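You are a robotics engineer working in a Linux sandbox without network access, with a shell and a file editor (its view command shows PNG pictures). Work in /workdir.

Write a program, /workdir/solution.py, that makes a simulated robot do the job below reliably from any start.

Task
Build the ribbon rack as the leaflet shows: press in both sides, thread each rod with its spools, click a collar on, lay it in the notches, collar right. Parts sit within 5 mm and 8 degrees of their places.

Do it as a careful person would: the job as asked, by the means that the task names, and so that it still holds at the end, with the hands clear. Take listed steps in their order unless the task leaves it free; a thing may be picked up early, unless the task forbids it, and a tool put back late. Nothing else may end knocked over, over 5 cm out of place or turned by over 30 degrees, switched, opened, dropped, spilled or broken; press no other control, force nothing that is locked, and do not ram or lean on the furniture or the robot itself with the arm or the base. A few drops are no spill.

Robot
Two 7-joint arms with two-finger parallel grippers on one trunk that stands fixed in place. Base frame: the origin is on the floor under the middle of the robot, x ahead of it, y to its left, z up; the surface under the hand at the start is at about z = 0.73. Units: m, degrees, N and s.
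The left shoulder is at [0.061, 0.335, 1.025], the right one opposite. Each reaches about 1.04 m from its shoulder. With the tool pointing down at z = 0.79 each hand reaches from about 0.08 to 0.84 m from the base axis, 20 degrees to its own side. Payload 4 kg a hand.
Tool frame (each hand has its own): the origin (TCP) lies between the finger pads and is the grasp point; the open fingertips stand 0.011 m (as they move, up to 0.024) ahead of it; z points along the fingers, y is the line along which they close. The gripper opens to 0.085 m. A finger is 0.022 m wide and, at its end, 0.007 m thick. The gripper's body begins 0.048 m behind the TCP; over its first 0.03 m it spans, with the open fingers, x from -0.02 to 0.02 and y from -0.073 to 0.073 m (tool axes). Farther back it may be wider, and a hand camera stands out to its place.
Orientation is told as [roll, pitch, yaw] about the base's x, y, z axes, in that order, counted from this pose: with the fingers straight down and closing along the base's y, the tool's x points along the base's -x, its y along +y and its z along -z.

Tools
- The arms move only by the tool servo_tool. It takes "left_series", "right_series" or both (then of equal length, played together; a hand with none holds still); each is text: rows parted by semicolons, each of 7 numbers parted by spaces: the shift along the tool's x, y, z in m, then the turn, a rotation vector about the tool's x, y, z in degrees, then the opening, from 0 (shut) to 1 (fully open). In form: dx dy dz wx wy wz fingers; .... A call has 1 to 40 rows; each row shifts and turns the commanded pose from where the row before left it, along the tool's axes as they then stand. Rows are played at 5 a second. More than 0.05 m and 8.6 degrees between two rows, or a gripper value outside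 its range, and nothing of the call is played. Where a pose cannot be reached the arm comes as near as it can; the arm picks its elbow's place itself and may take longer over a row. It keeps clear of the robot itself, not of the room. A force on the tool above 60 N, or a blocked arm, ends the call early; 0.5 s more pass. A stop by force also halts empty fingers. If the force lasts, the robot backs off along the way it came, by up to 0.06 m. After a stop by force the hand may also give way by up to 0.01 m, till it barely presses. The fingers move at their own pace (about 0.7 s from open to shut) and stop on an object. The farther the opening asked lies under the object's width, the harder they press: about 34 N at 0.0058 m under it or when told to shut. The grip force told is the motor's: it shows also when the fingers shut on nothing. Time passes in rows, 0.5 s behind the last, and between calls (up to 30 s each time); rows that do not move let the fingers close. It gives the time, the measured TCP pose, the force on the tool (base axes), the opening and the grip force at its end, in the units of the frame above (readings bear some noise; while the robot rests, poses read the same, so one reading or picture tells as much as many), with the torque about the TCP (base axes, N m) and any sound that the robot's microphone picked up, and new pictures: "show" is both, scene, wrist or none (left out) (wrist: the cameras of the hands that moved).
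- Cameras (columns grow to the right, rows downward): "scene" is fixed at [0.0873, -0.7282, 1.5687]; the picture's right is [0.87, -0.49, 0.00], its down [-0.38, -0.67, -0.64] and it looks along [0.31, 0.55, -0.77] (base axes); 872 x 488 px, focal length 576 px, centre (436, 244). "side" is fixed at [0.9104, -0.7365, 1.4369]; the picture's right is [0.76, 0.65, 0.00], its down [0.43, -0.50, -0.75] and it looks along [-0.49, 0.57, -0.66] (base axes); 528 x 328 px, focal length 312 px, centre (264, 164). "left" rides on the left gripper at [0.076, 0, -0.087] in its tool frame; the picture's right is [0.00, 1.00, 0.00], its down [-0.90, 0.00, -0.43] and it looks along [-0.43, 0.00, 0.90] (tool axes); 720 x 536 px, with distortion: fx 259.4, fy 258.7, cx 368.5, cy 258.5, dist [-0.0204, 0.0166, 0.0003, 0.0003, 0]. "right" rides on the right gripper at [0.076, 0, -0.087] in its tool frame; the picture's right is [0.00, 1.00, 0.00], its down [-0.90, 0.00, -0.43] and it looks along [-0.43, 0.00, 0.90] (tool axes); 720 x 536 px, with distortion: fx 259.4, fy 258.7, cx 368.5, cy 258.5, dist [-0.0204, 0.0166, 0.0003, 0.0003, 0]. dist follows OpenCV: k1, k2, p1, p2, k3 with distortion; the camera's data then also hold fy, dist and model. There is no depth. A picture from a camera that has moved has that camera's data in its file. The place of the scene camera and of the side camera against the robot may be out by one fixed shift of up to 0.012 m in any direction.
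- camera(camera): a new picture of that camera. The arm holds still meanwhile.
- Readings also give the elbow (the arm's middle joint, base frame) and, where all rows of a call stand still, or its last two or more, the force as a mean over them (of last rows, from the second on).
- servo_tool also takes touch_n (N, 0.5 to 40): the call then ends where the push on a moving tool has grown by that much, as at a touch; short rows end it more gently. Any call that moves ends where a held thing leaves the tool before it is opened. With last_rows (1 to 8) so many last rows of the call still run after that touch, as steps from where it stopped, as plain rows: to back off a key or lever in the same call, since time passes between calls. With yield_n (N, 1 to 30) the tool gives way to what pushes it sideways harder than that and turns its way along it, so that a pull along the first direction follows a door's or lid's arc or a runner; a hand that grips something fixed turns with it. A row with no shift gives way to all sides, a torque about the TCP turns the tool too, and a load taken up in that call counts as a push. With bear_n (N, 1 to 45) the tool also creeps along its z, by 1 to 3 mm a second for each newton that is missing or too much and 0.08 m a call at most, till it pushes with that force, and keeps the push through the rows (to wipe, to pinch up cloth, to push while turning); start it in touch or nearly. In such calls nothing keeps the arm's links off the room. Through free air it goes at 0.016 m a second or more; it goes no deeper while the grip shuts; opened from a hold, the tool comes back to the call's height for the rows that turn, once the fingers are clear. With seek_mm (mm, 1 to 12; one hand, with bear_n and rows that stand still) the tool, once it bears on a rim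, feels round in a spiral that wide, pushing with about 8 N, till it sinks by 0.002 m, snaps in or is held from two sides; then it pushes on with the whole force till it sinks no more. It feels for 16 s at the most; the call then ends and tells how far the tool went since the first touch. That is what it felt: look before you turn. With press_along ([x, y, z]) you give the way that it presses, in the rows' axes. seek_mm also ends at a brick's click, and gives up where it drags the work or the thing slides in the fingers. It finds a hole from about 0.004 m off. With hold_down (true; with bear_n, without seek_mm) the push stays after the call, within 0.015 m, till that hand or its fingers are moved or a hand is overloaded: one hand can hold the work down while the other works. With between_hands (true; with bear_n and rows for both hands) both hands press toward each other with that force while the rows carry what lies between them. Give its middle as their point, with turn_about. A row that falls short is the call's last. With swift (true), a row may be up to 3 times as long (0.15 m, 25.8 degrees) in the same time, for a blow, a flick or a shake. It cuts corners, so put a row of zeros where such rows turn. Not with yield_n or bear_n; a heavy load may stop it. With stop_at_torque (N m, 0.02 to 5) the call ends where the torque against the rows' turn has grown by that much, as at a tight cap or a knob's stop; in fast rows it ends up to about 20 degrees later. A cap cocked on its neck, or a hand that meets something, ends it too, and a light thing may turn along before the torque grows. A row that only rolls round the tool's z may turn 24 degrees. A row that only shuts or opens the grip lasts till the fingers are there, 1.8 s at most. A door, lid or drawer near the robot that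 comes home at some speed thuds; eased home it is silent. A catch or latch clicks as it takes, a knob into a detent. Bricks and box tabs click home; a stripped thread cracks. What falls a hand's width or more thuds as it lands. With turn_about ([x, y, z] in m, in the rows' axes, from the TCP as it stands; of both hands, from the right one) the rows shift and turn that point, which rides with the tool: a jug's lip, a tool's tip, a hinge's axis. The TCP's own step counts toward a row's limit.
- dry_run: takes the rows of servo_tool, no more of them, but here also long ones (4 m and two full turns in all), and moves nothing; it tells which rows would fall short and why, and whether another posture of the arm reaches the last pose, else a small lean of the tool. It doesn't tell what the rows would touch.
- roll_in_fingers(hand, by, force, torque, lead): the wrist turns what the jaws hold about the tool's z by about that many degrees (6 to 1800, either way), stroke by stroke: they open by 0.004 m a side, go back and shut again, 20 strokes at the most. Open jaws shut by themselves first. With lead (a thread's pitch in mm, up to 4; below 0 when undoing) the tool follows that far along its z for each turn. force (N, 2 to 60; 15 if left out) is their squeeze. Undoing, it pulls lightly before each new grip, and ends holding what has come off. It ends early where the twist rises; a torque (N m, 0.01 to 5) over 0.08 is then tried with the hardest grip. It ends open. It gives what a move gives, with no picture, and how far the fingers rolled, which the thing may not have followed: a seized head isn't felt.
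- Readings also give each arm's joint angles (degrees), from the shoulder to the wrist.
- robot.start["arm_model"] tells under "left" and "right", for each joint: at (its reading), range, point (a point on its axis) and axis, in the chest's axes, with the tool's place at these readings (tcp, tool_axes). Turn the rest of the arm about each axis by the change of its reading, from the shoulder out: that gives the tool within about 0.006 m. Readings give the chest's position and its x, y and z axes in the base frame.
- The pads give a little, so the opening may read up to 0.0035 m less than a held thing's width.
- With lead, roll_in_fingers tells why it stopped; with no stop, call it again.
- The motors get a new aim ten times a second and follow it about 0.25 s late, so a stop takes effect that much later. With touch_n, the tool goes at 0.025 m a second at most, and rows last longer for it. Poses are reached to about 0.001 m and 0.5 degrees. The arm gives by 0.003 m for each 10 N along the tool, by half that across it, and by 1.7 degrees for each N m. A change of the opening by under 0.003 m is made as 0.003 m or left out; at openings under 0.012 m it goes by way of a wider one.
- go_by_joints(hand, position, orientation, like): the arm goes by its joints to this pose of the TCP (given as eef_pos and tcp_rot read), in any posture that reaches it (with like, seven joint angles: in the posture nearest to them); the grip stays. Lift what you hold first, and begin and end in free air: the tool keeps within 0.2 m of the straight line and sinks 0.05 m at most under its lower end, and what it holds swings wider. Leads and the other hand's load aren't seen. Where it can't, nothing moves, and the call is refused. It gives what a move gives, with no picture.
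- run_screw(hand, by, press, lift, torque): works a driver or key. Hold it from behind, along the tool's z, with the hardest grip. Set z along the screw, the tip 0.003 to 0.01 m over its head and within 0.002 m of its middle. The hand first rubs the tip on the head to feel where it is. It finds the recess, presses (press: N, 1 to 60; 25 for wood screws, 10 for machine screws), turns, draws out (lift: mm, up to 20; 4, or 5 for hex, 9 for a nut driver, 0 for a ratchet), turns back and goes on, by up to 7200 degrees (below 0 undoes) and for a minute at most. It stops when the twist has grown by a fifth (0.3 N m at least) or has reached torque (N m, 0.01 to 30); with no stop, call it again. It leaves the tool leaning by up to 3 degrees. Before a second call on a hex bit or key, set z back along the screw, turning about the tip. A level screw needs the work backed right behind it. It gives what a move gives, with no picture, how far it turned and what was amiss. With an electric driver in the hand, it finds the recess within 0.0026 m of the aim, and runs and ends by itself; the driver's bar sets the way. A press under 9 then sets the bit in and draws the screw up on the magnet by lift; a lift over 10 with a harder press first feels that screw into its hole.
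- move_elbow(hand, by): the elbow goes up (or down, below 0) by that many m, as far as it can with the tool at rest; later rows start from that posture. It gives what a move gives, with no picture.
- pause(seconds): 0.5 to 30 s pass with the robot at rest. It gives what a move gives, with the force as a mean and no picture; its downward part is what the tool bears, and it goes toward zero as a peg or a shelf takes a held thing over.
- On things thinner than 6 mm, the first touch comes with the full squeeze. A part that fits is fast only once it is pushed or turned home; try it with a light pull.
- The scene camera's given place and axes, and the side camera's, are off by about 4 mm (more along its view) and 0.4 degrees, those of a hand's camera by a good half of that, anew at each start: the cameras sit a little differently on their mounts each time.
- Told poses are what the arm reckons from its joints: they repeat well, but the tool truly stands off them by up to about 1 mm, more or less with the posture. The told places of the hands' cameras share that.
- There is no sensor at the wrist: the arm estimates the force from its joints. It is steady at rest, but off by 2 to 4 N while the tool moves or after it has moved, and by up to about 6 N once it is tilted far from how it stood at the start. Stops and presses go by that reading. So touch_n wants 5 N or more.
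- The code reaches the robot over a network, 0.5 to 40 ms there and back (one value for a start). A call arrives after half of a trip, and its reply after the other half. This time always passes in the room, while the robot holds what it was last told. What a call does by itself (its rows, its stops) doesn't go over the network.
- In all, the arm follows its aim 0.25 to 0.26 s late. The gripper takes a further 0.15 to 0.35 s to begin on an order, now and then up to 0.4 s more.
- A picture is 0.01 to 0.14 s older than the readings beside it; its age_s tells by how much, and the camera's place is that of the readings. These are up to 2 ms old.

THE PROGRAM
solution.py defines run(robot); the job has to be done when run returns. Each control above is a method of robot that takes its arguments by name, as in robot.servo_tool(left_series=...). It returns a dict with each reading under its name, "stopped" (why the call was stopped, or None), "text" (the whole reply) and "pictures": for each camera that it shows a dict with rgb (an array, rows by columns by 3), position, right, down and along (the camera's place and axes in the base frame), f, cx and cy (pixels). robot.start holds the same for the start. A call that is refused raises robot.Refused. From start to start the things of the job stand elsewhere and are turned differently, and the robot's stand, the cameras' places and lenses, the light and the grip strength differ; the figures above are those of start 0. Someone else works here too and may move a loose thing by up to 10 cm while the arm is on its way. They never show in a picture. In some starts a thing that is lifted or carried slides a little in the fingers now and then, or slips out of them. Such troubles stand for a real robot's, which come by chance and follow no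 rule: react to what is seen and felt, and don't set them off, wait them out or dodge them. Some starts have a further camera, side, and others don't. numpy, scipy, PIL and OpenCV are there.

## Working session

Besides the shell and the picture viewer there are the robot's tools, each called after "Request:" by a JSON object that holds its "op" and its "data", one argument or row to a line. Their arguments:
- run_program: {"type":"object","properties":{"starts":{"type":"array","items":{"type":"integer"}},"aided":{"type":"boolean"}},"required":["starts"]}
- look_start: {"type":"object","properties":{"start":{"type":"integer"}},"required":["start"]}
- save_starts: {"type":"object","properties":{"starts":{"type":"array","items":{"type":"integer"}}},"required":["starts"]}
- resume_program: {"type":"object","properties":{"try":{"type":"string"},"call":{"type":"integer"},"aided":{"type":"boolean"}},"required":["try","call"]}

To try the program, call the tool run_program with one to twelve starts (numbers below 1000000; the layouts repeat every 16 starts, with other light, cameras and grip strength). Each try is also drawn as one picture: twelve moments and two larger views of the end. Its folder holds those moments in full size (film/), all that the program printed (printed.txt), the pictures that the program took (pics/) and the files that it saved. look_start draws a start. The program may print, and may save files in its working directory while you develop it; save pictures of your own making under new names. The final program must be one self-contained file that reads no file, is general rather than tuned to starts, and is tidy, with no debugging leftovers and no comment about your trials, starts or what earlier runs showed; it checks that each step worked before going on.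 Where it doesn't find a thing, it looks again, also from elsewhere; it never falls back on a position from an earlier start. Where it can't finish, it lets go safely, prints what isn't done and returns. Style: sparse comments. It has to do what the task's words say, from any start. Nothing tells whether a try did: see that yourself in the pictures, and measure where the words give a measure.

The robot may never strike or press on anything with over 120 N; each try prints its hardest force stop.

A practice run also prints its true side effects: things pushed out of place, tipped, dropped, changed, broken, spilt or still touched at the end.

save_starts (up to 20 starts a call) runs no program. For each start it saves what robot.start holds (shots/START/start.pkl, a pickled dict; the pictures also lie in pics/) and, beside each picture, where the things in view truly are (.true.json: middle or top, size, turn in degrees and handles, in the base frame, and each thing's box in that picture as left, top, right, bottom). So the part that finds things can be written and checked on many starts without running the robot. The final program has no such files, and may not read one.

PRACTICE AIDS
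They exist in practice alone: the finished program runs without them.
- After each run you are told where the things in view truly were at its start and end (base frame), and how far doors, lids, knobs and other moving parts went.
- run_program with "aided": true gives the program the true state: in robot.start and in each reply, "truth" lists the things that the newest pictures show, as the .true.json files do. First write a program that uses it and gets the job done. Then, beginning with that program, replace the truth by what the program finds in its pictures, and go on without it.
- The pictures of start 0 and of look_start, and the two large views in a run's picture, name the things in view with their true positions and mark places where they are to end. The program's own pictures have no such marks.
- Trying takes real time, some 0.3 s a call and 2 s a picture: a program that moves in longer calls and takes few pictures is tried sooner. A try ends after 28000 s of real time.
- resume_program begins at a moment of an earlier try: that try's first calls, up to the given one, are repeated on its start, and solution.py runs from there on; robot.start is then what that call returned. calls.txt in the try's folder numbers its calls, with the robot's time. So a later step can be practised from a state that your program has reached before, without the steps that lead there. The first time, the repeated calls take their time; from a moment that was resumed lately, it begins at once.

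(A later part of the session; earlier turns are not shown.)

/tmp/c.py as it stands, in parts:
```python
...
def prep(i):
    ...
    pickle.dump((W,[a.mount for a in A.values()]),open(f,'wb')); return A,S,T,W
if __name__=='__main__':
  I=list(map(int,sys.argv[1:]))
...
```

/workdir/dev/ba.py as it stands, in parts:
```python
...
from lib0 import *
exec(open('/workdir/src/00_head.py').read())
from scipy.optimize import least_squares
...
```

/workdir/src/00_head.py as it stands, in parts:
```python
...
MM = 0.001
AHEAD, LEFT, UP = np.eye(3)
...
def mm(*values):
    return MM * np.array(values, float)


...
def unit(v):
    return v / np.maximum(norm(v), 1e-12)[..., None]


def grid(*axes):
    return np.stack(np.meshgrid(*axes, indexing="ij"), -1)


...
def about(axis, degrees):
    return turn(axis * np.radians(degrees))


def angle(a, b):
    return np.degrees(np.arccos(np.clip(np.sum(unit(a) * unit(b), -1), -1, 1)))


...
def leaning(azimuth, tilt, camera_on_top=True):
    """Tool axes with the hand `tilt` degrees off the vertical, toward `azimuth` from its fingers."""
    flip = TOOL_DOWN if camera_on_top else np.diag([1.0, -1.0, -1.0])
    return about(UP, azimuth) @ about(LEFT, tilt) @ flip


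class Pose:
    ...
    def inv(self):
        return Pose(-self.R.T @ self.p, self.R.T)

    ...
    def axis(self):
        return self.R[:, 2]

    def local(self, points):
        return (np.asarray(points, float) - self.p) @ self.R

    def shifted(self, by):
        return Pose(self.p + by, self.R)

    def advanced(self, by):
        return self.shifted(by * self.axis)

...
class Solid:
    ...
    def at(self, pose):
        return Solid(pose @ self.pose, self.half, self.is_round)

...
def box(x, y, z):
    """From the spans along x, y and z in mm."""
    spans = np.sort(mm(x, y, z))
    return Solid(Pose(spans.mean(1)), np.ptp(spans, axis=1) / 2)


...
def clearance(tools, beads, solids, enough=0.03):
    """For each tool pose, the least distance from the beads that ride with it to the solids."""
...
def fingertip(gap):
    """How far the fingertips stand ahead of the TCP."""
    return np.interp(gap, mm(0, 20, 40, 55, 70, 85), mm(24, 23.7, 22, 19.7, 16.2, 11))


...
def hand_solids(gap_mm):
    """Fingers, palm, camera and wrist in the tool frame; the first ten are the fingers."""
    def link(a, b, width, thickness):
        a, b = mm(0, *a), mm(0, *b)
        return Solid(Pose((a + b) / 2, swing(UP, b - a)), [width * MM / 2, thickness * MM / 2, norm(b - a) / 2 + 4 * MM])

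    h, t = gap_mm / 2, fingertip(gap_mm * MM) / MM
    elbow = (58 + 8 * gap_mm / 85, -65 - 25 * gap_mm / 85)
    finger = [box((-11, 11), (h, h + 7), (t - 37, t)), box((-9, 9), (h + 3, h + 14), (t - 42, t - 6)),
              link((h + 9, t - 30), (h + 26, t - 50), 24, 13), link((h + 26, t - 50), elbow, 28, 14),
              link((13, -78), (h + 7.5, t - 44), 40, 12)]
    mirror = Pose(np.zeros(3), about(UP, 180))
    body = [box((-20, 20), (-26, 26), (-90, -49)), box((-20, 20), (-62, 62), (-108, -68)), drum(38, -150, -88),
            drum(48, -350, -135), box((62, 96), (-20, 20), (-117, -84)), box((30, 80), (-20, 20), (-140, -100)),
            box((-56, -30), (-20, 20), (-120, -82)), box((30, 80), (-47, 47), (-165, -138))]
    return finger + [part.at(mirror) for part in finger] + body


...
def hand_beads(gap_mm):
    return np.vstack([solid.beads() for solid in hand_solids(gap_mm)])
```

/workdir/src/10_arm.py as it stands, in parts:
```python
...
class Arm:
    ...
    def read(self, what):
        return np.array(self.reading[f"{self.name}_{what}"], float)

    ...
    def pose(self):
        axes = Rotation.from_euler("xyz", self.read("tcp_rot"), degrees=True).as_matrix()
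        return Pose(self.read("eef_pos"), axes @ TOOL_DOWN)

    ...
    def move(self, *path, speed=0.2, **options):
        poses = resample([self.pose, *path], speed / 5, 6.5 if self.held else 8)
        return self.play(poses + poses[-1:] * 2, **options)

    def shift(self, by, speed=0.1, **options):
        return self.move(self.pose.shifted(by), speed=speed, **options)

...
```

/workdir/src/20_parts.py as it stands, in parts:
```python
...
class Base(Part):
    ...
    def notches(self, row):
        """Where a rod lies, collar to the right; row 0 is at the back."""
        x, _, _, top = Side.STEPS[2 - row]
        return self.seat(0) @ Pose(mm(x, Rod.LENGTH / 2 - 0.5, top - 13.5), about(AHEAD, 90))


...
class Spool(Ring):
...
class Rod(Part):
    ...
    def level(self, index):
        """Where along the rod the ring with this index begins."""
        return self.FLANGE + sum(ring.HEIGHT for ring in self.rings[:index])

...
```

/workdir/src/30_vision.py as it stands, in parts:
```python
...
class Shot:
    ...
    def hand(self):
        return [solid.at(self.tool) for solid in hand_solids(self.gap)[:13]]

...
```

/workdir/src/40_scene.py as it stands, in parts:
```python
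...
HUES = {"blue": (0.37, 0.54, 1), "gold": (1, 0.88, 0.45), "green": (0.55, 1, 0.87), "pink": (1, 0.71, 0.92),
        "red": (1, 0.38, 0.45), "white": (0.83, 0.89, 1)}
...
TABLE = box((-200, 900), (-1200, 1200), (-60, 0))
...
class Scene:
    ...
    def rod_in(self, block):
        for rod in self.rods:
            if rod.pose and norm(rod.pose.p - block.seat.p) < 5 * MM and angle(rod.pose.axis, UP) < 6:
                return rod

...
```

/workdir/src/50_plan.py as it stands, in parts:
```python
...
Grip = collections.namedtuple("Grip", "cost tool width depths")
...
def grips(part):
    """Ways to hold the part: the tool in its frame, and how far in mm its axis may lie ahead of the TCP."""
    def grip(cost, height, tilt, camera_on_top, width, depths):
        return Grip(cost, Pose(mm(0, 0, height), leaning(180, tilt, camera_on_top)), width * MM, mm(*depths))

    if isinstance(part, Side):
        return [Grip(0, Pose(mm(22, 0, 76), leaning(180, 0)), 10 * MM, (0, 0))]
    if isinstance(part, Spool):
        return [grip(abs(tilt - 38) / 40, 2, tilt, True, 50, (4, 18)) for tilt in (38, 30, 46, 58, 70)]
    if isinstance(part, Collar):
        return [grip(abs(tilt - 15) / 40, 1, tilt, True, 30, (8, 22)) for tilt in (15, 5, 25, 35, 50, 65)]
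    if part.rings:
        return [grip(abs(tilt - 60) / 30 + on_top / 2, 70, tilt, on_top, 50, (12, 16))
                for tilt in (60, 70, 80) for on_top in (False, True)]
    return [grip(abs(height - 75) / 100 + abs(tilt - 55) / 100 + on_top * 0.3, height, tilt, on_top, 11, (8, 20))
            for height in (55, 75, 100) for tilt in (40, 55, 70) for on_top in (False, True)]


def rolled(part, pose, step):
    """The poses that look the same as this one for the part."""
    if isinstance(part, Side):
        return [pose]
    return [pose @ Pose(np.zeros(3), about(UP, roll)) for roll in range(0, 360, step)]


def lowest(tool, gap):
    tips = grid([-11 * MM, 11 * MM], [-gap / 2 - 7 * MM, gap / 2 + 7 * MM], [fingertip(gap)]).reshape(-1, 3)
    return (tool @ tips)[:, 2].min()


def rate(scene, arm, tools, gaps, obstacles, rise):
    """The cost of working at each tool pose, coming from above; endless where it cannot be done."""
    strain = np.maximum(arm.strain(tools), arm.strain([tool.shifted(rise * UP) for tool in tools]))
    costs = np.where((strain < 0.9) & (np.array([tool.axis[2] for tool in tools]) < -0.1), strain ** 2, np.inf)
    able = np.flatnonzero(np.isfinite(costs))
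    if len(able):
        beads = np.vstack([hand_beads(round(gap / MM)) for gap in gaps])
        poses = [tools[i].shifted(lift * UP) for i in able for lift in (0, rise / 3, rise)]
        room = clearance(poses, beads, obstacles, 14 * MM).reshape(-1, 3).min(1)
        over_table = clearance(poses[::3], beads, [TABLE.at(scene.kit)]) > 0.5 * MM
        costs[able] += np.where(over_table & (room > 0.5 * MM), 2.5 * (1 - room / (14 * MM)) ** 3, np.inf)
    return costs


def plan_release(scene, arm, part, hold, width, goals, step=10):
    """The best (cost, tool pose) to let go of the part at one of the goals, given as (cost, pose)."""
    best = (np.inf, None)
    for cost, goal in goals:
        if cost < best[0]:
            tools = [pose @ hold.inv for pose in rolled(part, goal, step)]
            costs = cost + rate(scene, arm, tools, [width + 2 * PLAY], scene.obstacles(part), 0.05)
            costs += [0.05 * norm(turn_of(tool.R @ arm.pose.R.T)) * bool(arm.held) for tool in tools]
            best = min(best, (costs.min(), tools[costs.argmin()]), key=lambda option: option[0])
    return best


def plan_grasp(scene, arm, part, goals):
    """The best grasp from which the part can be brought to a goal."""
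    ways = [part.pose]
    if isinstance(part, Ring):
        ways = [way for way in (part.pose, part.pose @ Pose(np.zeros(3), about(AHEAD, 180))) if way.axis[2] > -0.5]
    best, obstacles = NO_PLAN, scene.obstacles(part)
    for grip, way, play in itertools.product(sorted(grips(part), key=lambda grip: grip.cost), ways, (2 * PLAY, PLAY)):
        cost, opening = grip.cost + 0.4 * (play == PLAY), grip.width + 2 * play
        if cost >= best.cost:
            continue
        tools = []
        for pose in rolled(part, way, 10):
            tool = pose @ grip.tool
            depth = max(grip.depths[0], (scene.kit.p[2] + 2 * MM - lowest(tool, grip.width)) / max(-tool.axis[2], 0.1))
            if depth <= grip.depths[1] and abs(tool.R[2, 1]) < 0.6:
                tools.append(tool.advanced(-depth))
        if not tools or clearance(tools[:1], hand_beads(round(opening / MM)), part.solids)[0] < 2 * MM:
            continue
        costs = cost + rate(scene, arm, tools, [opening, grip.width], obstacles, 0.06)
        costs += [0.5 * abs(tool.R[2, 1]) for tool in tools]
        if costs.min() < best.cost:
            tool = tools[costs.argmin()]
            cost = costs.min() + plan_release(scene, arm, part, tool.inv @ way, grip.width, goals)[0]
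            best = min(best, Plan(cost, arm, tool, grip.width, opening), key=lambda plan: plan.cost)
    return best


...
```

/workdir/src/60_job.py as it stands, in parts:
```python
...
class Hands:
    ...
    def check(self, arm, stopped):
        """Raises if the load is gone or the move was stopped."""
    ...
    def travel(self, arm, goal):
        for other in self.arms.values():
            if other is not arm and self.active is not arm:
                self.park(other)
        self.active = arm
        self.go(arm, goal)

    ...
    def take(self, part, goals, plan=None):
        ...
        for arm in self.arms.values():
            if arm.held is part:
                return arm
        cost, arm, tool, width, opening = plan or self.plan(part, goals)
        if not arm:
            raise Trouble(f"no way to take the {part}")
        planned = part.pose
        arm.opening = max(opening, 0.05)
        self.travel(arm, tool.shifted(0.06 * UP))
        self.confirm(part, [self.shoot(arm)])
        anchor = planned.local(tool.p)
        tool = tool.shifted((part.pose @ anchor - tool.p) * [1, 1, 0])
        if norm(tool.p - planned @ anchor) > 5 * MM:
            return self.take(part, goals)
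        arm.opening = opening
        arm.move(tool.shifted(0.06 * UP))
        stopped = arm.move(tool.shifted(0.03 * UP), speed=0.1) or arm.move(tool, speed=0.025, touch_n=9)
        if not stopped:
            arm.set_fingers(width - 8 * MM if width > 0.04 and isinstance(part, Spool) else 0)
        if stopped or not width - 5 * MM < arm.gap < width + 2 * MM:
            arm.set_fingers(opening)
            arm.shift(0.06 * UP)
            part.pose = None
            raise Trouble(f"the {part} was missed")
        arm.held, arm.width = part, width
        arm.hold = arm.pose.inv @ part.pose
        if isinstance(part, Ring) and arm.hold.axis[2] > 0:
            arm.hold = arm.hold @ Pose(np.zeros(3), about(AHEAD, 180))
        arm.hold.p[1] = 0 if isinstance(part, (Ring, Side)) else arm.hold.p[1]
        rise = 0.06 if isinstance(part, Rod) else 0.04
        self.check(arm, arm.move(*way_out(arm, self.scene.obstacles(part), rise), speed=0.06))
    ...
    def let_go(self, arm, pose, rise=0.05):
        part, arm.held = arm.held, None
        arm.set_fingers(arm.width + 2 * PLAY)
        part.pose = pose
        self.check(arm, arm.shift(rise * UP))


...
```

```bash
cd /workdir && rm -f /tmp/W*.pkl && cat > /tmp/d.py <<'E'
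src=open('/tmp/c.py').read(); exec(src[:src.index("if __name__")])
def att(t):
    back=-t.axis; return "%d/%d%s"%(np.degrees(np.arctan2(back[1],back[0]))%360,angle(back,UP),'+' if t.R[2,0]>0 else '-')
def best(W,A,part,goals):
    p=min((plan_grasp(W,a,part,goals) for a in A.values()),key=lambda p:p.cost)
    if not p.arm: return 'NONE'
    way=part.pose
    c,t=plan_release(W,p.arm,part,p.tool.inv@way,p.width,goals)
    g=(t@p.tool.inv@way).p
    return '%s %.1f %s>%s%s'%(p.arm.name[0],p.cost,att(p.tool),att(t),'^%d'%round((g[2]-goals[0][1].p[2])*1e3) if len(goals)>1 and g[2]-goals[0][1].p[2]>.001 else '')
for i in map(int,sys.argv[1:]):
    A,S,T,W=prep(i); t0=time.time()
    print('==',i,W.kit.p,[str(m) for m in W.missing])
    out=[]
    for r in [r for r in W.rods if r.pose and r not in [W.rod_in(b) for b in W.blocks]]:
        free=[b for b in W.blocks if not W.rod_in(b)]
        out.append('rod '+' | '.join(best(W,A,r,[(0,b.seat)]) for b in free))
    for r,b in zip(W.rods,W.blocks): r.pose=b.seat
    for s,pl in zip(sorted(W.sides,key=lambda s:-s.pose.p[1]),(1,-1)):
        out.append('side '+best(W,A,s,[(0,W.base.seat(pl))])); s.pose=W.base.seat(pl)
    print('  ',';  '.join(out))
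    rows=[['green','pink','gold','blue'],['blue','white','pink','red'],['red','gold','green','white']]
    for row,rod in enumerate(W.rods):
        out=[]
        for col in rows[row]+['black']:
            R=[r for r in W.rings if r.colour==col and r.pose]
            if not R: out.append('x'); rod.rings.append(Spool(col)); continue
            seat=rod.level(len(rod.rings))+R[0].HEIGHT/2
            goals=[(l/25,rod.pose@Pose(mm(0,0,seat+l))) for l in ((4,12,22,35) if col in HUES else (3,))]
            o=[best(W,A,r,goals) for r in R]; k=np.argmin([float(x.split()[1]) if x!='NONE' else 99 for x in o])
            out.append(o[k]); W.rings.remove(R[k]); rod.rings.append(R[k])
        out.append('LAY '+best(W,A,rod,[(0,W.base.notches(row))])); rod.pose=W.base.notches(row)
        print('  ',';  '.join(out))
    print('   t %.0f'%(time.time()-t0))
E
export OMP_NUM_THREADS=1 OPENBLAS_NUM_THREADS=1; (python3 /tmp/d.py 0 1 2 3 4 5 6 7 >/tmp/o1 & python3 /tmp/d.py 8 9 10 11 12 13 14 15 >/tmp/o2; wait) 2>&1; cat /tmp/o1 /tmp/o2 | cut -c1-230
```

```text
== 0 [ 0.52 -0.15  0.74] []
   rod r 0.1 331/23->170/54- | r 0.1 331/23->250/55-;  rod r 0.0 269/55->280/55- | r 0.0 269/55->270/55-;  side r 1.2 171/0+>141/0+;  side r 0.0 235/0+>141/0+
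   r 0.3 179/38+>140/37+;  r 0.3 290/38+>150/37+;  r 0.4 200/38+>150/37+;  r 0.3 159/37+>160/37+;  l 0.5 128/16+>119/14+;  LAY r 0.0 160/59->300/35+
   r 0.2 249/38+>140/38+;  l 0.3 69/38+>90/38+;  l 0.3 159/37+>110/38+;  r 0.3 250/37+>130/37+;  l 0.5 83/16+>80/14+;  LAY l 1.0 70/70->201/71+
   l 0.2 100/38+>100/37+;  r 0.3 89/37+>170/38+;  r 0.6 250/37+>150/38+;  l 0.8 110/46+>180/46+;  l 0.5 111/17+>161/15+;  LAY l 1.1 70/59+>217/56-
   t 4
== 1 [ 0.48 -0.05  0.74] []
   rod l 0.0 239/55->239/55- | l 0.0 239/55->239/55-;  rod r 0.5 176/13->169/54- | r 0.5 176/13->259/55-;  side r 1.1 29/0->231/0+;  side r 0.0 86/0->231/0+
   r 0.2 179/38+>159/37+;  r 0.5 220/30+>159/29+;  r 0.3 289/37+>169/37+;  r 0.4 180/37+>169/37+;  r 0.6 155/15+>240/15+;  LAY r 0.0 149/59->310/41+
   r 0.2 259/37+>149/37+;  r 0.4 179/38+>279/38+;  l 0.3 49/38+>79/38+;  l 0.3 150/37+>209/37+;  r 0.6 125/16+>129/14+;  LAY l 0.5 69/70->202/62+
   r 0.2 199/38+>140/38+;  r 0.4 89/37+>150/38+;  l 0.5 109/38+>80/37+;  l 0.3 139/37+>190/38+;  l 0.7 234/13+>171/15+;  LAY l 1.1 80/69->205/52+
   t 5
== 2 [0.52 0.05 0.74] []
   rod NONE | NONE;  rod NONE | NONE;  side l 1.1 221/0+>140/0+;  side r 0.0 249/0+>140/0+
   r 0.2 189/38+>190/37+;  r 0.4 248/35+>150/37+;  r 0.3 219/38+>190/37+;  r 0.4 279/38+>280/38+;  l 0.4 117/17+>221/15+;  LAY r 0.0 290/60->300/35+
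   r 0.2 280/38+>160/38+;  r 0.3 230/37+>259/38+;  l 0.3 200/37+>90/37+;  l 0.3 250/36+>100/37+;  l 0.5 126/17+>191/15+;  LAY l 0.4 80/69->202/62+
   l 0.2 100/38+>100/37+;  l 0.3 150/38+>90/38+;  l 0.3 150/37+>200/38+;  l 0.3 180/38+>240/37+;  l 0.6 246/13+>250/14+;  LAY l 0.9 90/70->205/52+
   t 4
== 3 [ 0.48 -0.05  0.74] []
   rod NONE | NONE;  rod l 0.0 241/55->239/54- | l 0.0 241/55->70/54-;  side r 1.2 3/0->341/0-;  side r 0.0 38/0->341/0-
   r 0.2 299/37+>159/37+;  r 0.4 220/38+>159/37+;  r 0.3 290/37+>169/37+;  r 0.3 179/37+>189/37+;  r 0.5 153/16+>230/14+;  LAY r 0.0 179/59->310/41+
   r 0.2 251/37+>159/37+;  l 0.4 99/37+>69/37+;  l 0.5 59/39+>79/37+^8;  r 0.3 249/37+>299/38+;  r 0.6 135/16+>139/14+;  LAY l 0.5 69/70->202/61+
   l 0.2 79/38+>80/37+;  r 0.5 241/37+>160/38+^8;  l 0.5 120/37+>80/37+^8;  l 0.5 150/37+>90/37+^8;  l 0.8 232/13+>160/15+;  LAY l 1.1 79/69->205/52+
   t 5
== 4 [ 0.57 -0.05  0.74] []
   side r 1.1 246/0+>63/0-;  side r 0.0 231/0+>63/0-
   r 0.2 179/38+>280/38+;  r 0.3 210/37+>290/38+;  r 0.3 269/37+>300/38+;  r 0.3 160/37+>300/37+;  l 0.6 122/7+>130/4+;  LAY r 0.0 180/59->287/31+
   r 0.2 249/38+>140/38+;  r 0.3 200/38+>180/37+;  l 0.3 179/37+>220/38+;  l 0.3 109/38+>220/37+;  r 0.5 279/12+>280/14+;  LAY l 0.7 80/70->202/61+
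   l 0.2 249/38+>80/37+;  r 0.3 209/38+>160/38+;  r 0.3 240/37+>260/37+;  l 0.5 119/37+>220/37+;  l 0.4 268/13+>90/15+;  LAY l 1.1 80/59+>216/55-
   t 3
== 5 [ 0.57 -0.15  0.74] []
   rod NONE;  side r 1.2 212/0+>98/0+;  side r 0.0 259/0+>98/0+
   r 0.2 179/38+>140/37+;  r 0.2 160/37+>150/37+;  r 0.2 180/38+>150/37+;  r 0.2 180/37+>150/37+;  r 0.5 115/7+>301/5+;  LAY r 0.0 160/59->286/31+
   r 0.2 239/38+>130/38+;  l 0.2 130/38+>60/37+;  l 0.3 151/38+>180/38+;  l 0.3 120/37+>60/38+;  l 0.5 116/7+>110/4+;  LAY l 1.0 60/70+>202/61-
   NONE;  r 0.3 249/38+>170/38+;  r 0.4 80/37+>240/38+;  r 0.5 60/37+>170/37+;  l 1.5 70/6+>150/4+;  LAY l 1.2 80/59+>216/56-
   t 2
== 6 [ 0.67 -0.05  0.74] []
   rod NONE | NONE;  rod NONE | NONE;  side NONE;  side r 0.1 234/0+>145/0+
   l 0.2 91/38+>89/37+;  l 0.2 100/38+>230/38+;  l 0.3 249/38+>89/37+;  r 0.3 139/38+>270/38+;  l 0.4 120/18+>201/14+;  LAY r 0.0 140/59->252/31+
   r 0.2 279/38+>160/37+;  l 0.3 140/38+>120/37+;  r 0.3 189/38+>170/38+;  l 0.2 141/38+>120/37+;  l 0.5 137/16+>140/14+;  LAY l 0.9 90/70->201/71+
   l 0.2 129/38+>130/38+;  r 0.3 210/38+>170/38+;  r 0.3 129/37+>180/38+;  r 0.5 249/37+>180/38+;  l 0.7 118/17+>161/15+;  LAY l 1.1 100/60+>216/56-
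   t 3
== 7 [0.58 0.05 0.74] []
   rod NONE;  side l 1.2 32/0->279/0-;  side r 0.0 53/0->279/0-
   r 0.2 209/37+>269/38+;  r 0.3 260/38+>269/38+;  r 0.3 129/38+>289/37+;  r 0.3 199/37+>269/37+;  l 0.5 113/17+>119/14+;  LAY r 0.0 179/59->286/31+
   r 0.2 130/38+>160/38+;  l 0.3 130/38+>90/37+;  l 0.3 69/38+>100/37+;  l 0.3 80/37+>100/37+;  l 0.5 108/16+>121/14+;  LAY l 0.5 79/69->202/62+
   l 0.2 230/38+>69/38+;  r 0.4 240/38+>169/37+;  l 0.3 159/38+>109/37+;  l 0.3 90/38+>199/38+;  l 0.6 89/17+>89/14+;  LAY l 1.0 89/70->205/52+
   t 3
== 8 [0.57 0.   0.74] []
   rod NONE;  side r 1.1 65/0->250/0+;  side r 0.0 23/0->250/0+
   r 0.3 89/37+>140/37+;  r 0.3 289/37+>300/38+;  r 0.3 249/37+>160/37+;  r 0.3 179/37+>310/38+;  l 0.5 107/17+>109/14+;  LAY r 0.0 150/59->286/31+
   r 0.2 229/38+>150/37+;  l 0.3 230/38+>90/37+;  l 0.4 90/38+>220/37+;  l 0.3 260/37+>100/37+;  l 0.8 225/3+>240/4+;  LAY l 0.5 120/70->203/62+
   l 0.2 101/38+>100/37+;  r 0.3 100/38+>170/37+;  r 0.3 279/37+>250/38+;  l 0.4 149/38+>250/38+;  l 0.5 99/17+>100/14+;  LAY l 1.1 90/70->205/52+
   t 4
== 9 [0.62 0.05 0.74] ['rod']
   rod l 1.6 132/31+>220/69- | l 1.9 132/31->90/69+;  side NONE;  side r 0.0 298/0->288/0-
   r 0.2 99/39+>160/37+;  r 0.4 230/37+>190/37+;  l 0.4 259/37+>89/37+;  r 0.3 228/38+>190/37+;  l 0.7 125/17+>89/14+;  LAY r 0.0 290/60->270/30+
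   r 0.2 199/36+>170/37+;  l 0.4 240/37+>100/37+;  l 0.3 100/38+>240/37+;  l 0.3 169/39+>100/38+;  l 0.8 138/16+>140/14+;  LAY l 0.5 120/70->203/62+
   l 0.2 230/37+>90/37+;  r 0.5 209/38+>229/38+^8;  r 0.4 249/37+>249/38+;  l 0.5 140/38+>111/37+;  l 1.3 248/12+>172/15+;  LAY l 1.1 100/69->205/52+
   t 4
== 10 [ 0.53 -0.15  0.74] []
   rod NONE;  side r 1.2 303/0->247/0+;  side r 0.0 298/0->247/0+
   r 0.3 179/38+>140/38+;  l 0.3 140/37+>210/37+;  r 0.3 180/38+>290/37+;  r 0.3 138/37+>160/38+;  l 0.5 126/17+>130/15+;  LAY r 0.0 290/59->300/35+
   l 0.2 120/38+>80/38+;  l 0.3 209/38+>90/37+;  r 0.3 309/37+>160/38+;  r 0.3 249/38+>270/37+;  r 0.5 127/17+>130/14+;  LAY l 1.0 70/70->201/71+
   l 0.2 89/38+>90/37+;  r 0.3 209/38+>170/38+;  r 0.3 229/37+>180/38+;  l 0.6 119/46+>190/46+;  l 0.6 85/17+>190/15+;  LAY l 1.1 70/59+>217/56-
   t 4
== 11 [ 0.57 -0.1   0.74] ['red spool']
   rod l 0.0 70/54->80/54-;  side r 1.2 228/0+>111/0+;  side r 0.0 245/0+>111/0+
   r 0.2 179/39+>150/37+;  r 0.2 279/38+>160/37+;  r 0.2 190/38+>150/37+;  r 0.2 190/38+>190/38+;  l 0.6 116/6+>120/4+;  LAY r 0.0 270/59->286/31+
   r 0.2 249/38+>130/37+;  l 0.2 111/38+>110/38+;  l 0.3 150/38+>230/38+;  l 0.3 100/38+>80/37+;  l 0.6 117/7+>110/4+;  LAY l 0.9 70/70->201/71+
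   x;  r 0.3 89/37+>150/38+;  r 0.5 250/37+>239/38+;  l 0.7 110/45+>100/45+;  l 1.4 69/5+>155/5+;  LAY l 1.1 80/59+>216/56-
   t 3
== 12 [ 0.62 -0.15  0.74] []
   rod NONE;  side r 1.1 45/0->10/0-;  side r 0.0 56/0->10/0-
   r 0.2 179/38+>279/37+;  r 0.3 290/37+>279/38+;  r 0.2 259/38+>279/37+;  r 0.2 190/37+>149/38+;  r 0.6 316/2+>299/4+;  LAY r 0.0 269/59->271/29+
   r 0.2 120/39+>120/37+;  r 0.2 190/38+>130/37+;  l 0.4 79/38+>209/38+;  l 0.2 129/38+>219/38+;  l 0.6 114/7+>112/4+;  LAY l 0.9 69/69+>202/61-
   r 0.3 89/37+>149/38+;  r 0.2 119/37+>149/38+;  r 0.3 80/37+>269/38+;  r 0.4 69/37+>239/38+;  NONE;  LAY l 1.3 89/70+>205/51-
   t 2
== 13 [ 0.58 -0.1   0.74] ['pink spool']
   rod l 0.0 212/55->210/54-;  side r 1.1 157/0+>160/0+;  side r 0.0 129/0+>160/0+
   r 0.2 180/38+>149/37+;  l 0.2 169/38+>69/37+;  r 0.2 239/38+>149/37+;  r 0.2 248/38+>139/37+;  l 0.5 129/16+>200/14+;  LAY r 0.0 139/59->286/31+
   r 0.2 179/37+>129/38+;  l 0.3 199/38+>89/37+;  x;  l 0.2 100/38+>89/37+;  r 0.5 130/17+>129/14+;  LAY l 0.9 69/70->201/71+
   l 0.2 269/37+>79/38+;  r 0.3 201/38+>169/37+;  l 0.3 120/37+>199/38+;  r 0.8 71/29+>269/29+;  l 0.6 250/13+>99/14+;  LAY l 1.1 79/59+>216/56-
   t 3
== 14 [ 0.48 -0.15  0.74] []
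   rod NONE | NONE;  rod NONE | NONE;  side r 1.1 90/0+>311/0-;  side r 0.0 88/0->311/0-
   r 0.4 150/39+>139/37+;  r 0.4 180/38+>149/37+;  r 0.3 310/38+>149/37+;  l 0.3 129/38+>190/37+;  l 0.5 65/16+>78/14+;  LAY r 0.0 160/59->300/35+
   r 0.3 159/38+>140/38+;  l 0.4 129/38+>70/38+;  l 0.3 80/37+>200/37+;  l 0.3 99/37+>100/37+;  l 0.5 76/16+>70/14+;  LAY l 0.9 70/70->202/61+
   r 0.2 269/37+>130/38+;  r 0.3 230/37+>140/38+;  r 0.6 59/37+>130/38+;  r 0.3 160/38+>180/38+;  l 0.5 92/16+>61/14+;  LAY l 1.2 60/59+>217/56-
   t 4
== 15 [ 0.57 -0.05  0.74] []
   rod NONE | NONE;  rod l 1.8 348/26+>200/69- | l 1.7 10/25->240/70+;  side r 1.1 33/0->226/0+;  side r 0.0 37/0->226/0+
   r 0.2 199/38+>280/38+;  r 0.3 280/37+>280/38+;  r 0.3 269/37+>270/38+;  r 0.3 179/37+>280/38+;  r 0.5 153/16+>180/14+;  LAY r 0.0 160/59->286/31+
   r 0.2 259/37+>140/38+;  l 0.5 130/37+>80/37+^8;  l 0.3 79/38+>70/37+;  l 0.2 259/37+>70/37+;  l 0.6 103/17+>229/15+;  LAY l 0.7 80/69->202/62+
   l 0.2 91/37+>90/37+;  r 0.3 200/37+>160/38+;  r 0.3 89/37+>240/38+;  r 0.6 249/37+>170/37+;  l 0.7 57/15+>80/14+;  LAY l 1.1 80/59+>217/56-
   t 4
```

```bash
cd /workdir && python3 - <<'E'
p='/workdir/src/00_head.py'; s=open(p).read()
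s=s.replace('''    finger = [box((-11, 11), (h, h + 7), (t - 37, t)), box((-9, 9), (h + 3, h + 14), (t - 42, t - 6)),
              link(''','''    finger = [box((-11, 11), (h, h + 7), (t - 37, t - 3)), box((-7, 7), (h, h + 7), (t - 7, t)),
              box((-9, 9), (h + 3, h + 14), (t - 42, t - 6)), link(''').replace('''24, 13), link((h + 26, t - 50), elbow, 28, 14),
              link((13''','''24, 13),
              link((h + 26, t - 50), elbow, 28, 14), link((13''').replace("; the first ten are the fingers.",".")
open(p,'w').write(s)
p='/workdir/src/30_vision.py'; s=open(p).read()
s=s.replace("hand_solids(self.gap)[:13]","hand_solids(self.gap)[:15]")
open(p,'w').write(s)
p='/workdir/src/50_plan.py'; s=open(p).read()
s=s.replace("return [Grip(0, Pose(mm(22, 0, 76), leaning(180, 0)), 10 * MM, (0, 0))]","return [Grip(tilt / 30, Pose(mm(22, 0, 70), leaning(180, tilt)), 10 * MM, mm(6, 6)) for tilt in (0, 8, 16, 24)]")
s=s.replace("grip(abs(tilt - 38) / 40, 2, tilt, True, 50, (4, 18))","grip(abs(tilt - 38) / 40, 7, tilt, True, 50, (4, 14))")
s=s.replace("grip(abs(tilt - 15) / 40, 1, tilt, True, 30, (8, 22))","grip(abs(tilt - 15) / 40, 6, tilt, True, 30, (6, 18))")
s=s.replace('''        return [pose]
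    return [pose @ Pose(np.zeros(3), about(UP, roll)) for roll in range(0, 360, step)]
''','''        return [pose]
    level = np.degrees(np.arctan2(pose.R[2, 1], pose.R[2, 0])) if abs(pose.axis[2]) < 0.98 else 0
    return [pose @ Pose(np.zeros(3), about(UP, level + roll)) for roll in range(0, 360, step)]
''')
a=s.index('def lowest'); b=s.index('def plan_release')
s=s[:a]+'''def lowest(tool, gap):
    corners = grid([-1, 1], [-1, 1], [1]).reshape(-1, 1, 3) * (mm((11, 7, -3), (7, 7, 0)) + [0, gap / 2, fingertip(gap)])
    return (tool @ corners)[..., 2].min()


def way_in(tool):
    """The most upward direction along which the open fingers pass what lies between them."""
    return unit(UP - tool.R[2, 1] * tool.R[:, 1])


def rate(scene, arm, tools, gaps, obstacles, rise):
    """The cost of working at each tool pose, coming from above; endless where it cannot be done."""
    strain = np.maximum(arm.strain(tools), arm.strain([tool.shifted(rise * UP) for tool in tools]))
    slopes = np.array([tool.R[2] for tool in tools])
    costs = np.where((strain < 0.9) & (slopes[:, 2] < -0.1), strain ** 2 + 0.6 * np.abs(slopes[:, 1]), np.inf)
    able = np.flatnonzero(np.isfinite(costs))
    if len(able):
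        beads = np.vstack([hand_beads(round(gap / MM)) for gap in gaps])
        poses = [tools[i].shifted(by) for i in able for by in (0 * UP, 0.3 * rise * UP, rise * UP, 0.6 * rise * way_in(tools[i]))]
        room = clearance(poses, beads, obstacles, 14 * MM).reshape(-1, 4).min(1)
        over_table = clearance(poses[::4], beads, [TABLE.at(scene.kit)]) > 0.5 * MM
        costs[able] += np.where(over_table & (room > 0.5 * MM), 2.5 * (1 - room / (14 * MM)) ** 3, np.inf)
    return costs


'''+s[b:]
s=s.replace('''        costs += [0.5 * abs(tool.R[2, 1]) for tool in tools]
''','')
s=s.replace("(scene.kit.p[2] + 2 * MM - lowest(tool, grip.width))","(scene.kit.p[2] + 2 * MM - lowest(tool, grip.width))")
open(p,'w').write(s)
p='/workdir/src/60_job.py'; s=open(p).read()
s=s.replace("self.travel(arm, tool.shifted(0.06 * UP))","self.travel(arm, tool.shifted(0.06 * way_in(tool)))")
s=s.replace("arm.move(tool.shifted(0.06 * UP))\n        stopped = arm.move(tool.shifted(0.03 * UP), speed=0.1)","arm.move(tool.shifted(0.06 * way_in(tool)))\n        stopped = arm.move(tool.shifted(0.03 * way_in(tool)), speed=0.1)")
s=s.replace("            arm.shift(0.06 * UP)\n","            arm.shift(0.06 * way_in(tool))\n")
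s=s.replace("self.check(arm, arm.shift(rise * UP))","self.check(arm, arm.shift(rise * way_in(arm.pose)))")
open(p,'w').write(s)
s=open('/tmp/d.py').read()
s=s.replace("    print('  ',';  '.join(out))\n    rows","    print('  ',';  '.join(out))\n    rows").replace("        print('  ',';  '.join(out))\n    print('   t","        print('     ',';  '.join(o for o in out if 'NONE' in o or o.startswith('LAY') and i<3 or o!='x' and float(o.split()[-2])>1.4),end='')\n    print('   t")
open('/tmp/d.py','w').write(s)
E
export OMP_NUM_THREADS=1 OPENBLAS_NUM_THREADS=1; (python3 /tmp/d.py 0 1 2 3 4 5 6 7 >/tmp/o1 & python3 /tmp/d.py 8 9 10 11 12 13 14 15 >/tmp/o2; wait) 2>&1; cat /tmp/o1 /tmp/o2 | sed -E 's#[0-9]+/0[+-]>[0-9]+/0[+-]##g' | cut -c1-230
```

```text
== 0 [ 0.52 -0.15  0.74] []
   rod r 0.1 338/22->164/54- | r 0.1 338/22->253/55-;  rod r 0.0 269/55->160/54- | r 0.0 269/55->250/55-;  side r 1.2 ;  side r 0.0 
      LAY r 0.0 160/59->270/29+      LAY l 1.5 70/70->203/61+      LAY l 1.6 70/59+>217/56-   t 5
== 1 [ 0.48 -0.05  0.74] []
   rod l 0.0 239/55->249/55- | l 0.0 239/55->239/55-;  rod r 0.3 179/13->170/54- | r 0.3 179/13->260/55-;  side r 1.1 ;  side r 0.0 
      LAY r 0.0 149/59->269/30+      LAY l 1.0 69/70->202/62+      LAY l 1.5 80/69->205/52+   t 6
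== 2 [0.52 0.05 0.74] []
   rod NONE | NONE;  rod NONE | NONE;  side l 1.1 ;  side r 0.0 
      LAY r 0.0 290/60->270/29+      LAY l 0.9 80/69->202/61+      LAY l 1.3 90/70->205/52+   t 5
== 3 [ 0.48 -0.05  0.74] []
   rod r 0.4 151/40+>305/55- | r 0.4 151/40+>295/54-;  rod l 0.0 241/55->209/54- | l 0.0 241/55->239/55-;  side r 1.2 ;  side r 0.0 
                  LAY l 1.6 79/69->205/52+   t 6
== 4 [ 0.57 -0.05  0.74] []
   side r 1.1 ;  side r 0.0 
                  LAY l 1.6 80/59+>216/56-   t 4
== 5 [ 0.57 -0.15  0.74] []
   rod NONE;  side r 1.2 ;  side r 0.0 
            LAY l 1.5 60/70+>202/61-      LAY l 1.6 80/59+>216/55-   t 4
== 6 [ 0.67 -0.05  0.74] []
   rod NONE | NONE;  rod l 2.2 40/32->65/69+ | l 2.1 40/32->96/70+;  side r 2.2 180/24+>179/24+;  side r 0.1 
                  LAY l 1.6 100/60+>216/56-   t 4
== 7 [0.58 0.05 0.74] []
   rod r 2.3 180/26+>267/70-;  side l 1.2 ;  side r 0.0 
                     t 5
== 8 [0.57 0.   0.74] []
   rod NONE;  side r 1.1 ;  side r 0.0 
                  LAY l 1.5 90/70->205/52+   t 5
== 9 [0.62 0.05 0.74] ['rod']
   rod l 2.0 130/32+>241/70- | l 2.3 130/32->91/69+;  side l 1.5 177/8+>183/7+;  side r 0.0 
                  LAY l 1.6 100/69->205/53+   t 6
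== 10 [ 0.53 -0.15  0.74] []
   rod NONE;  side r 1.2 ;  side r 0.0 
            LAY l 1.5 70/70->201/71+      LAY l 1.6 70/59+>217/56-   t 5
== 11 [ 0.57 -0.1   0.74] ['red spool']
   rod r 0.0 260/55->249/55-;  side r 1.2 ;  side r 0.0 
                  LAY l 1.6 80/59+>216/56-   t 4
== 12 [ 0.62 -0.15  0.74] []
   rod NONE;  side r 1.2 ;  side r 0.0 
            LAY l 1.5 69/69+>202/61-      LAY l 1.8 89/70+>205/52-   t 3
== 13 [ 0.58 -0.1   0.74] ['pink spool']
   rod r 0.0 172/55->139/54-;  side r 1.1 ;  side r 0.0 
                  LAY l 1.6 79/59+>216/56-   t 4
== 14 [ 0.48 -0.15  0.74] []
   rod NONE | NONE;  rod NONE | NONE;  side r 1.1 ;  side r 0.0 
                  LAY l 1.6 60/59+>217/56-   t 6
== 15 [ 0.57 -0.05  0.74] []
   rod NONE | NONE;  rod l 2.0 4/24->52/70+ | l 1.7 4/24->242/70+;  side r 1.1 ;  side r 0.0 
                  LAY l 1.6 80/59+>217/56-   t 6
```

```bash
cd /workdir && cat > /tmp/e.py <<'E'
src=open('/tmp/c.py').read(); exec(src[:src.index("if __name__")])
for i in map(int,sys.argv[1:]):
    A,S,T,W=prep(i)
    for r in [r for r in W.rods if r.pose and r not in [W.rod_in(b) for b in W.blocks]]:
        print('==',i,(W.kit.local(r.pose.p)*1e3).round(),(W.kit.local(r.tip)*1e3).round())
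        for g in grips(r):
            if g.tool.R[2,0]<0: continue
            t=max((p@g.tool for p in rolled(r,r.pose,10)),key=lambda t:-t.axis[2])
            d=(W.kit.p[2]+.002-lowest(t,g.width))/-t.axis[2]; t=t.advanced(-max(d,.008))
            B=hand_beads(19)
            cl={str(p):clearance([t],B,p.solids)[0] for p in W.parts+[W.leaflet] if p is not r}
            cl=sorted([(round(clearance([t],B,p.solids)[0]*1e3,1),str(p)) for p in W.parts+[W.leaflet] if p is not r])[:2]
            print('  h%d tilt%d depth %.1f self %.1f table %.1f'%(g.tool.p[2]*1e3,round(angle(-g.tool.axis,UP)),d*1e3,clearance([t],B,r.solids)[0]*1e3,clearance([t],B,[TABLE.at(W.kit)])[0]*1e3),cl,[a.strain([t])[0].round(2) for a in A.values()])
E
export OMP_NUM_THREADS=1 OPENBLAS_NUM_THREADS=1; python3 /tmp/e.py 5 8 10 12 | sed 's/np.float64//g'
```

```text
== 5 [-77. 118.  18.] [66. 99.  3.]
  h55 tilt40 depth 18.6 self 4.0 table -9.4 [((-41.0), 'leaflet'), ((-12.2), 'block')] [(2.07), (1.93)]
  h55 tilt55 depth 16.6 self 4.0 table 2.1 [((-11.0), 'block'), ((-9.1), 'rod')] [(1.67), (1.67)]
  h55 tilt70 depth 15.7 self 4.0 table 2.1 [((-11.1), 'rod'), ((-10.1), 'block')] [(1.67), (0.21)]
  h75 tilt40 depth 22.2 self 4.0 table -9.4 [((-59.3), 'leaflet'), ((-23.2), 'rod')] [(2.08), (1.95)]
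  h75 tilt55 depth 19.3 self 4.0 table 2.1 [((-9.5), 'block'), ((-7.3), 'rod')] [(1.67), (1.67)]
  h75 tilt70 depth 18.0 self 4.0 table 2.1 [((-10.5), 'block'), ((-8.5), 'rod')] [(1.67), (0.56)]
  h100 tilt40 depth 26.7 self 4.0 table -9.4 [((-69.6), 'leaflet'), ((-5.2), 'rod')] [(2.1), (1.97)]
  h100 tilt55 depth 22.7 self 4.0 table 2.1 [((-20.8), 'rod'), ((-2.3), 'leaflet')] [(1.67), (1.67)]
  h100 tilt70 depth 20.8 self 4.0 table 2.1 [((-5.0), 'rod'), ((0.6), 'base')] [(1.67), (1.38)]
== 8 [-79. 126.  16.] [58. 78. 23.]
  h55 tilt40 depth 8.0 self 4.0 table 2.1 [((-9.6), 'rod'), ((-7.7), 'block')] [(1.97), (1.67)]
  h55 tilt55 depth 8.4 self 4.0 table 2.1 [((-9.4), 'rod'), ((-7.6), 'block')] [(0.52), (1.67)]
  h55 tilt70 depth 8.5 self 4.0 table 2.1 [((-10.8), 'rod'), ((-7.4), 'block')] [(0.0), (0.54)]
  h75 tilt40 depth 6.6 self 4.0 table 3.0 [((-5.2), 'rod'), ((-4.3), 'block')] [(1.97), (1.67)]
  h75 tilt55 depth 7.3 self 4.0 table 2.7 [((-5.7), 'block'), ((-5.6), 'rod')] [(0.83), (1.67)]
  h75 tilt70 depth 7.4 self 4.0 table 2.6 [((-6.0), 'rod'), ((-5.9), 'block')] [(0.0), (0.84)]
  h100 tilt40 depth 4.8 self 4.0 table 4.2 [((-8.2), 'base'), ((-7.3), 'leaflet')] [(1.98), (1.67)]
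  h100 tilt55 depth 5.9 self 4.0 table 3.9 [((-8.4), 'base'), ((-1.0), 'rod')] [(1.67), (1.67)]
  h100 tilt70 depth 6.2 self 4.0 table 3.9 [((-8.6), 'base'), ((2.8), 'rod')] [(0.0), (1.67)]
== 10 [ 58. 127.  19.] [-82.  92.   5.]
  h55 tilt40 depth 15.5 self 4.0 table -9.0 [((-14.3), 'block'), ((-8.9), 'rod')] [(0.0), (0.81)]
  h55 tilt55 depth 14.4 self 4.0 table 2.1 [((-14.1), 'block'), ((-8.1), 'rod')] [(0.0), (0.74)]
  h55 tilt70 depth 13.8 self 4.0 table 2.1 [((-13.5), 'block'), ((-10.2), 'rod')] [(0.0), (0.49)]
  h75 tilt40 depth 19.0 self 4.0 table -9.0 [((-16.6), 'rod'), ((-5.5), 'block')] [(0.0), (0.79)]
  h75 tilt55 depth 17.0 self 4.0 table 2.1 [((-10.5), 'rod'), ((-6.0), 'block')] [(0.0), (0.75)]
  h75 tilt70 depth 16.0 self 4.0 table 2.1 [((-7.7), 'block'), ((-5.2), 'rod')] [(0.0), (0.47)]
  h100 tilt40 depth 23.4 self 4.0 table -9.0 [((-10.3), 'rod'), ((-4.8), 'base')] [(0.0), (0.8)]
  h100 tilt55 depth 20.2 self 4.0 table 2.1 [((-10.7), 'rod'), ((-3.7), 'base')] [(0.0), (0.76)]
  h100 tilt70 depth 18.7 self 4.0 table 2.1 [((-12.9), 'rod'), ((-2.7), 'base')] [(0.0), (0.43)]
== 12 [ 29. 145.  18.] [151.  68.   3.]
  h55 tilt40 depth 19.3 self 4.0 table -9.3 [((-76.2), 'leaflet'), ((-11.4), 'block')] [(2.3), (1.67)]
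  h55 tilt55 depth 17.1 self 4.0 table 2.1 [((-35.0), 'leaflet'), ((-12.4), 'block')] [(1.78), (1.67)]
  h55 tilt70 depth 16.1 self 4.0 table 2.1 [((-13.0), 'block'), ((-8.9), 'rod')] [(1.67), (1.67)]
  h75 tilt40 depth 22.8 self 4.0 table -9.3 [((-92.9), 'leaflet'), ((-3.8), 'base')] [(2.31), (1.67)]
  h75 tilt55 depth 19.8 self 4.0 table 2.1 [((-50.7), 'leaflet'), ((-4.6), 'block')] [(1.78), (1.67)]
  h75 tilt70 depth 18.4 self 4.0 table 2.1 [((-20.1), 'leaflet'), ((-7.5), 'block')] [(1.67), (1.67)]
  h100 tilt40 depth 27.3 self 4.0 table -9.3 [((-99.6), 'leaflet'), ((0.1), 'base')] [(2.31), (1.67)]
  h100 tilt55 depth 23.1 self 4.0 table 2.1 [((-64.5), 'leaflet'), ((-1.9), 'base')] [(1.78), (1.67)]
  h100 tilt70 depth 21.2 self 4.0 table 2.1 [((-39.1), 'leaflet'), ((-3.6), 'base')] [(1.67), (1.67)]
```

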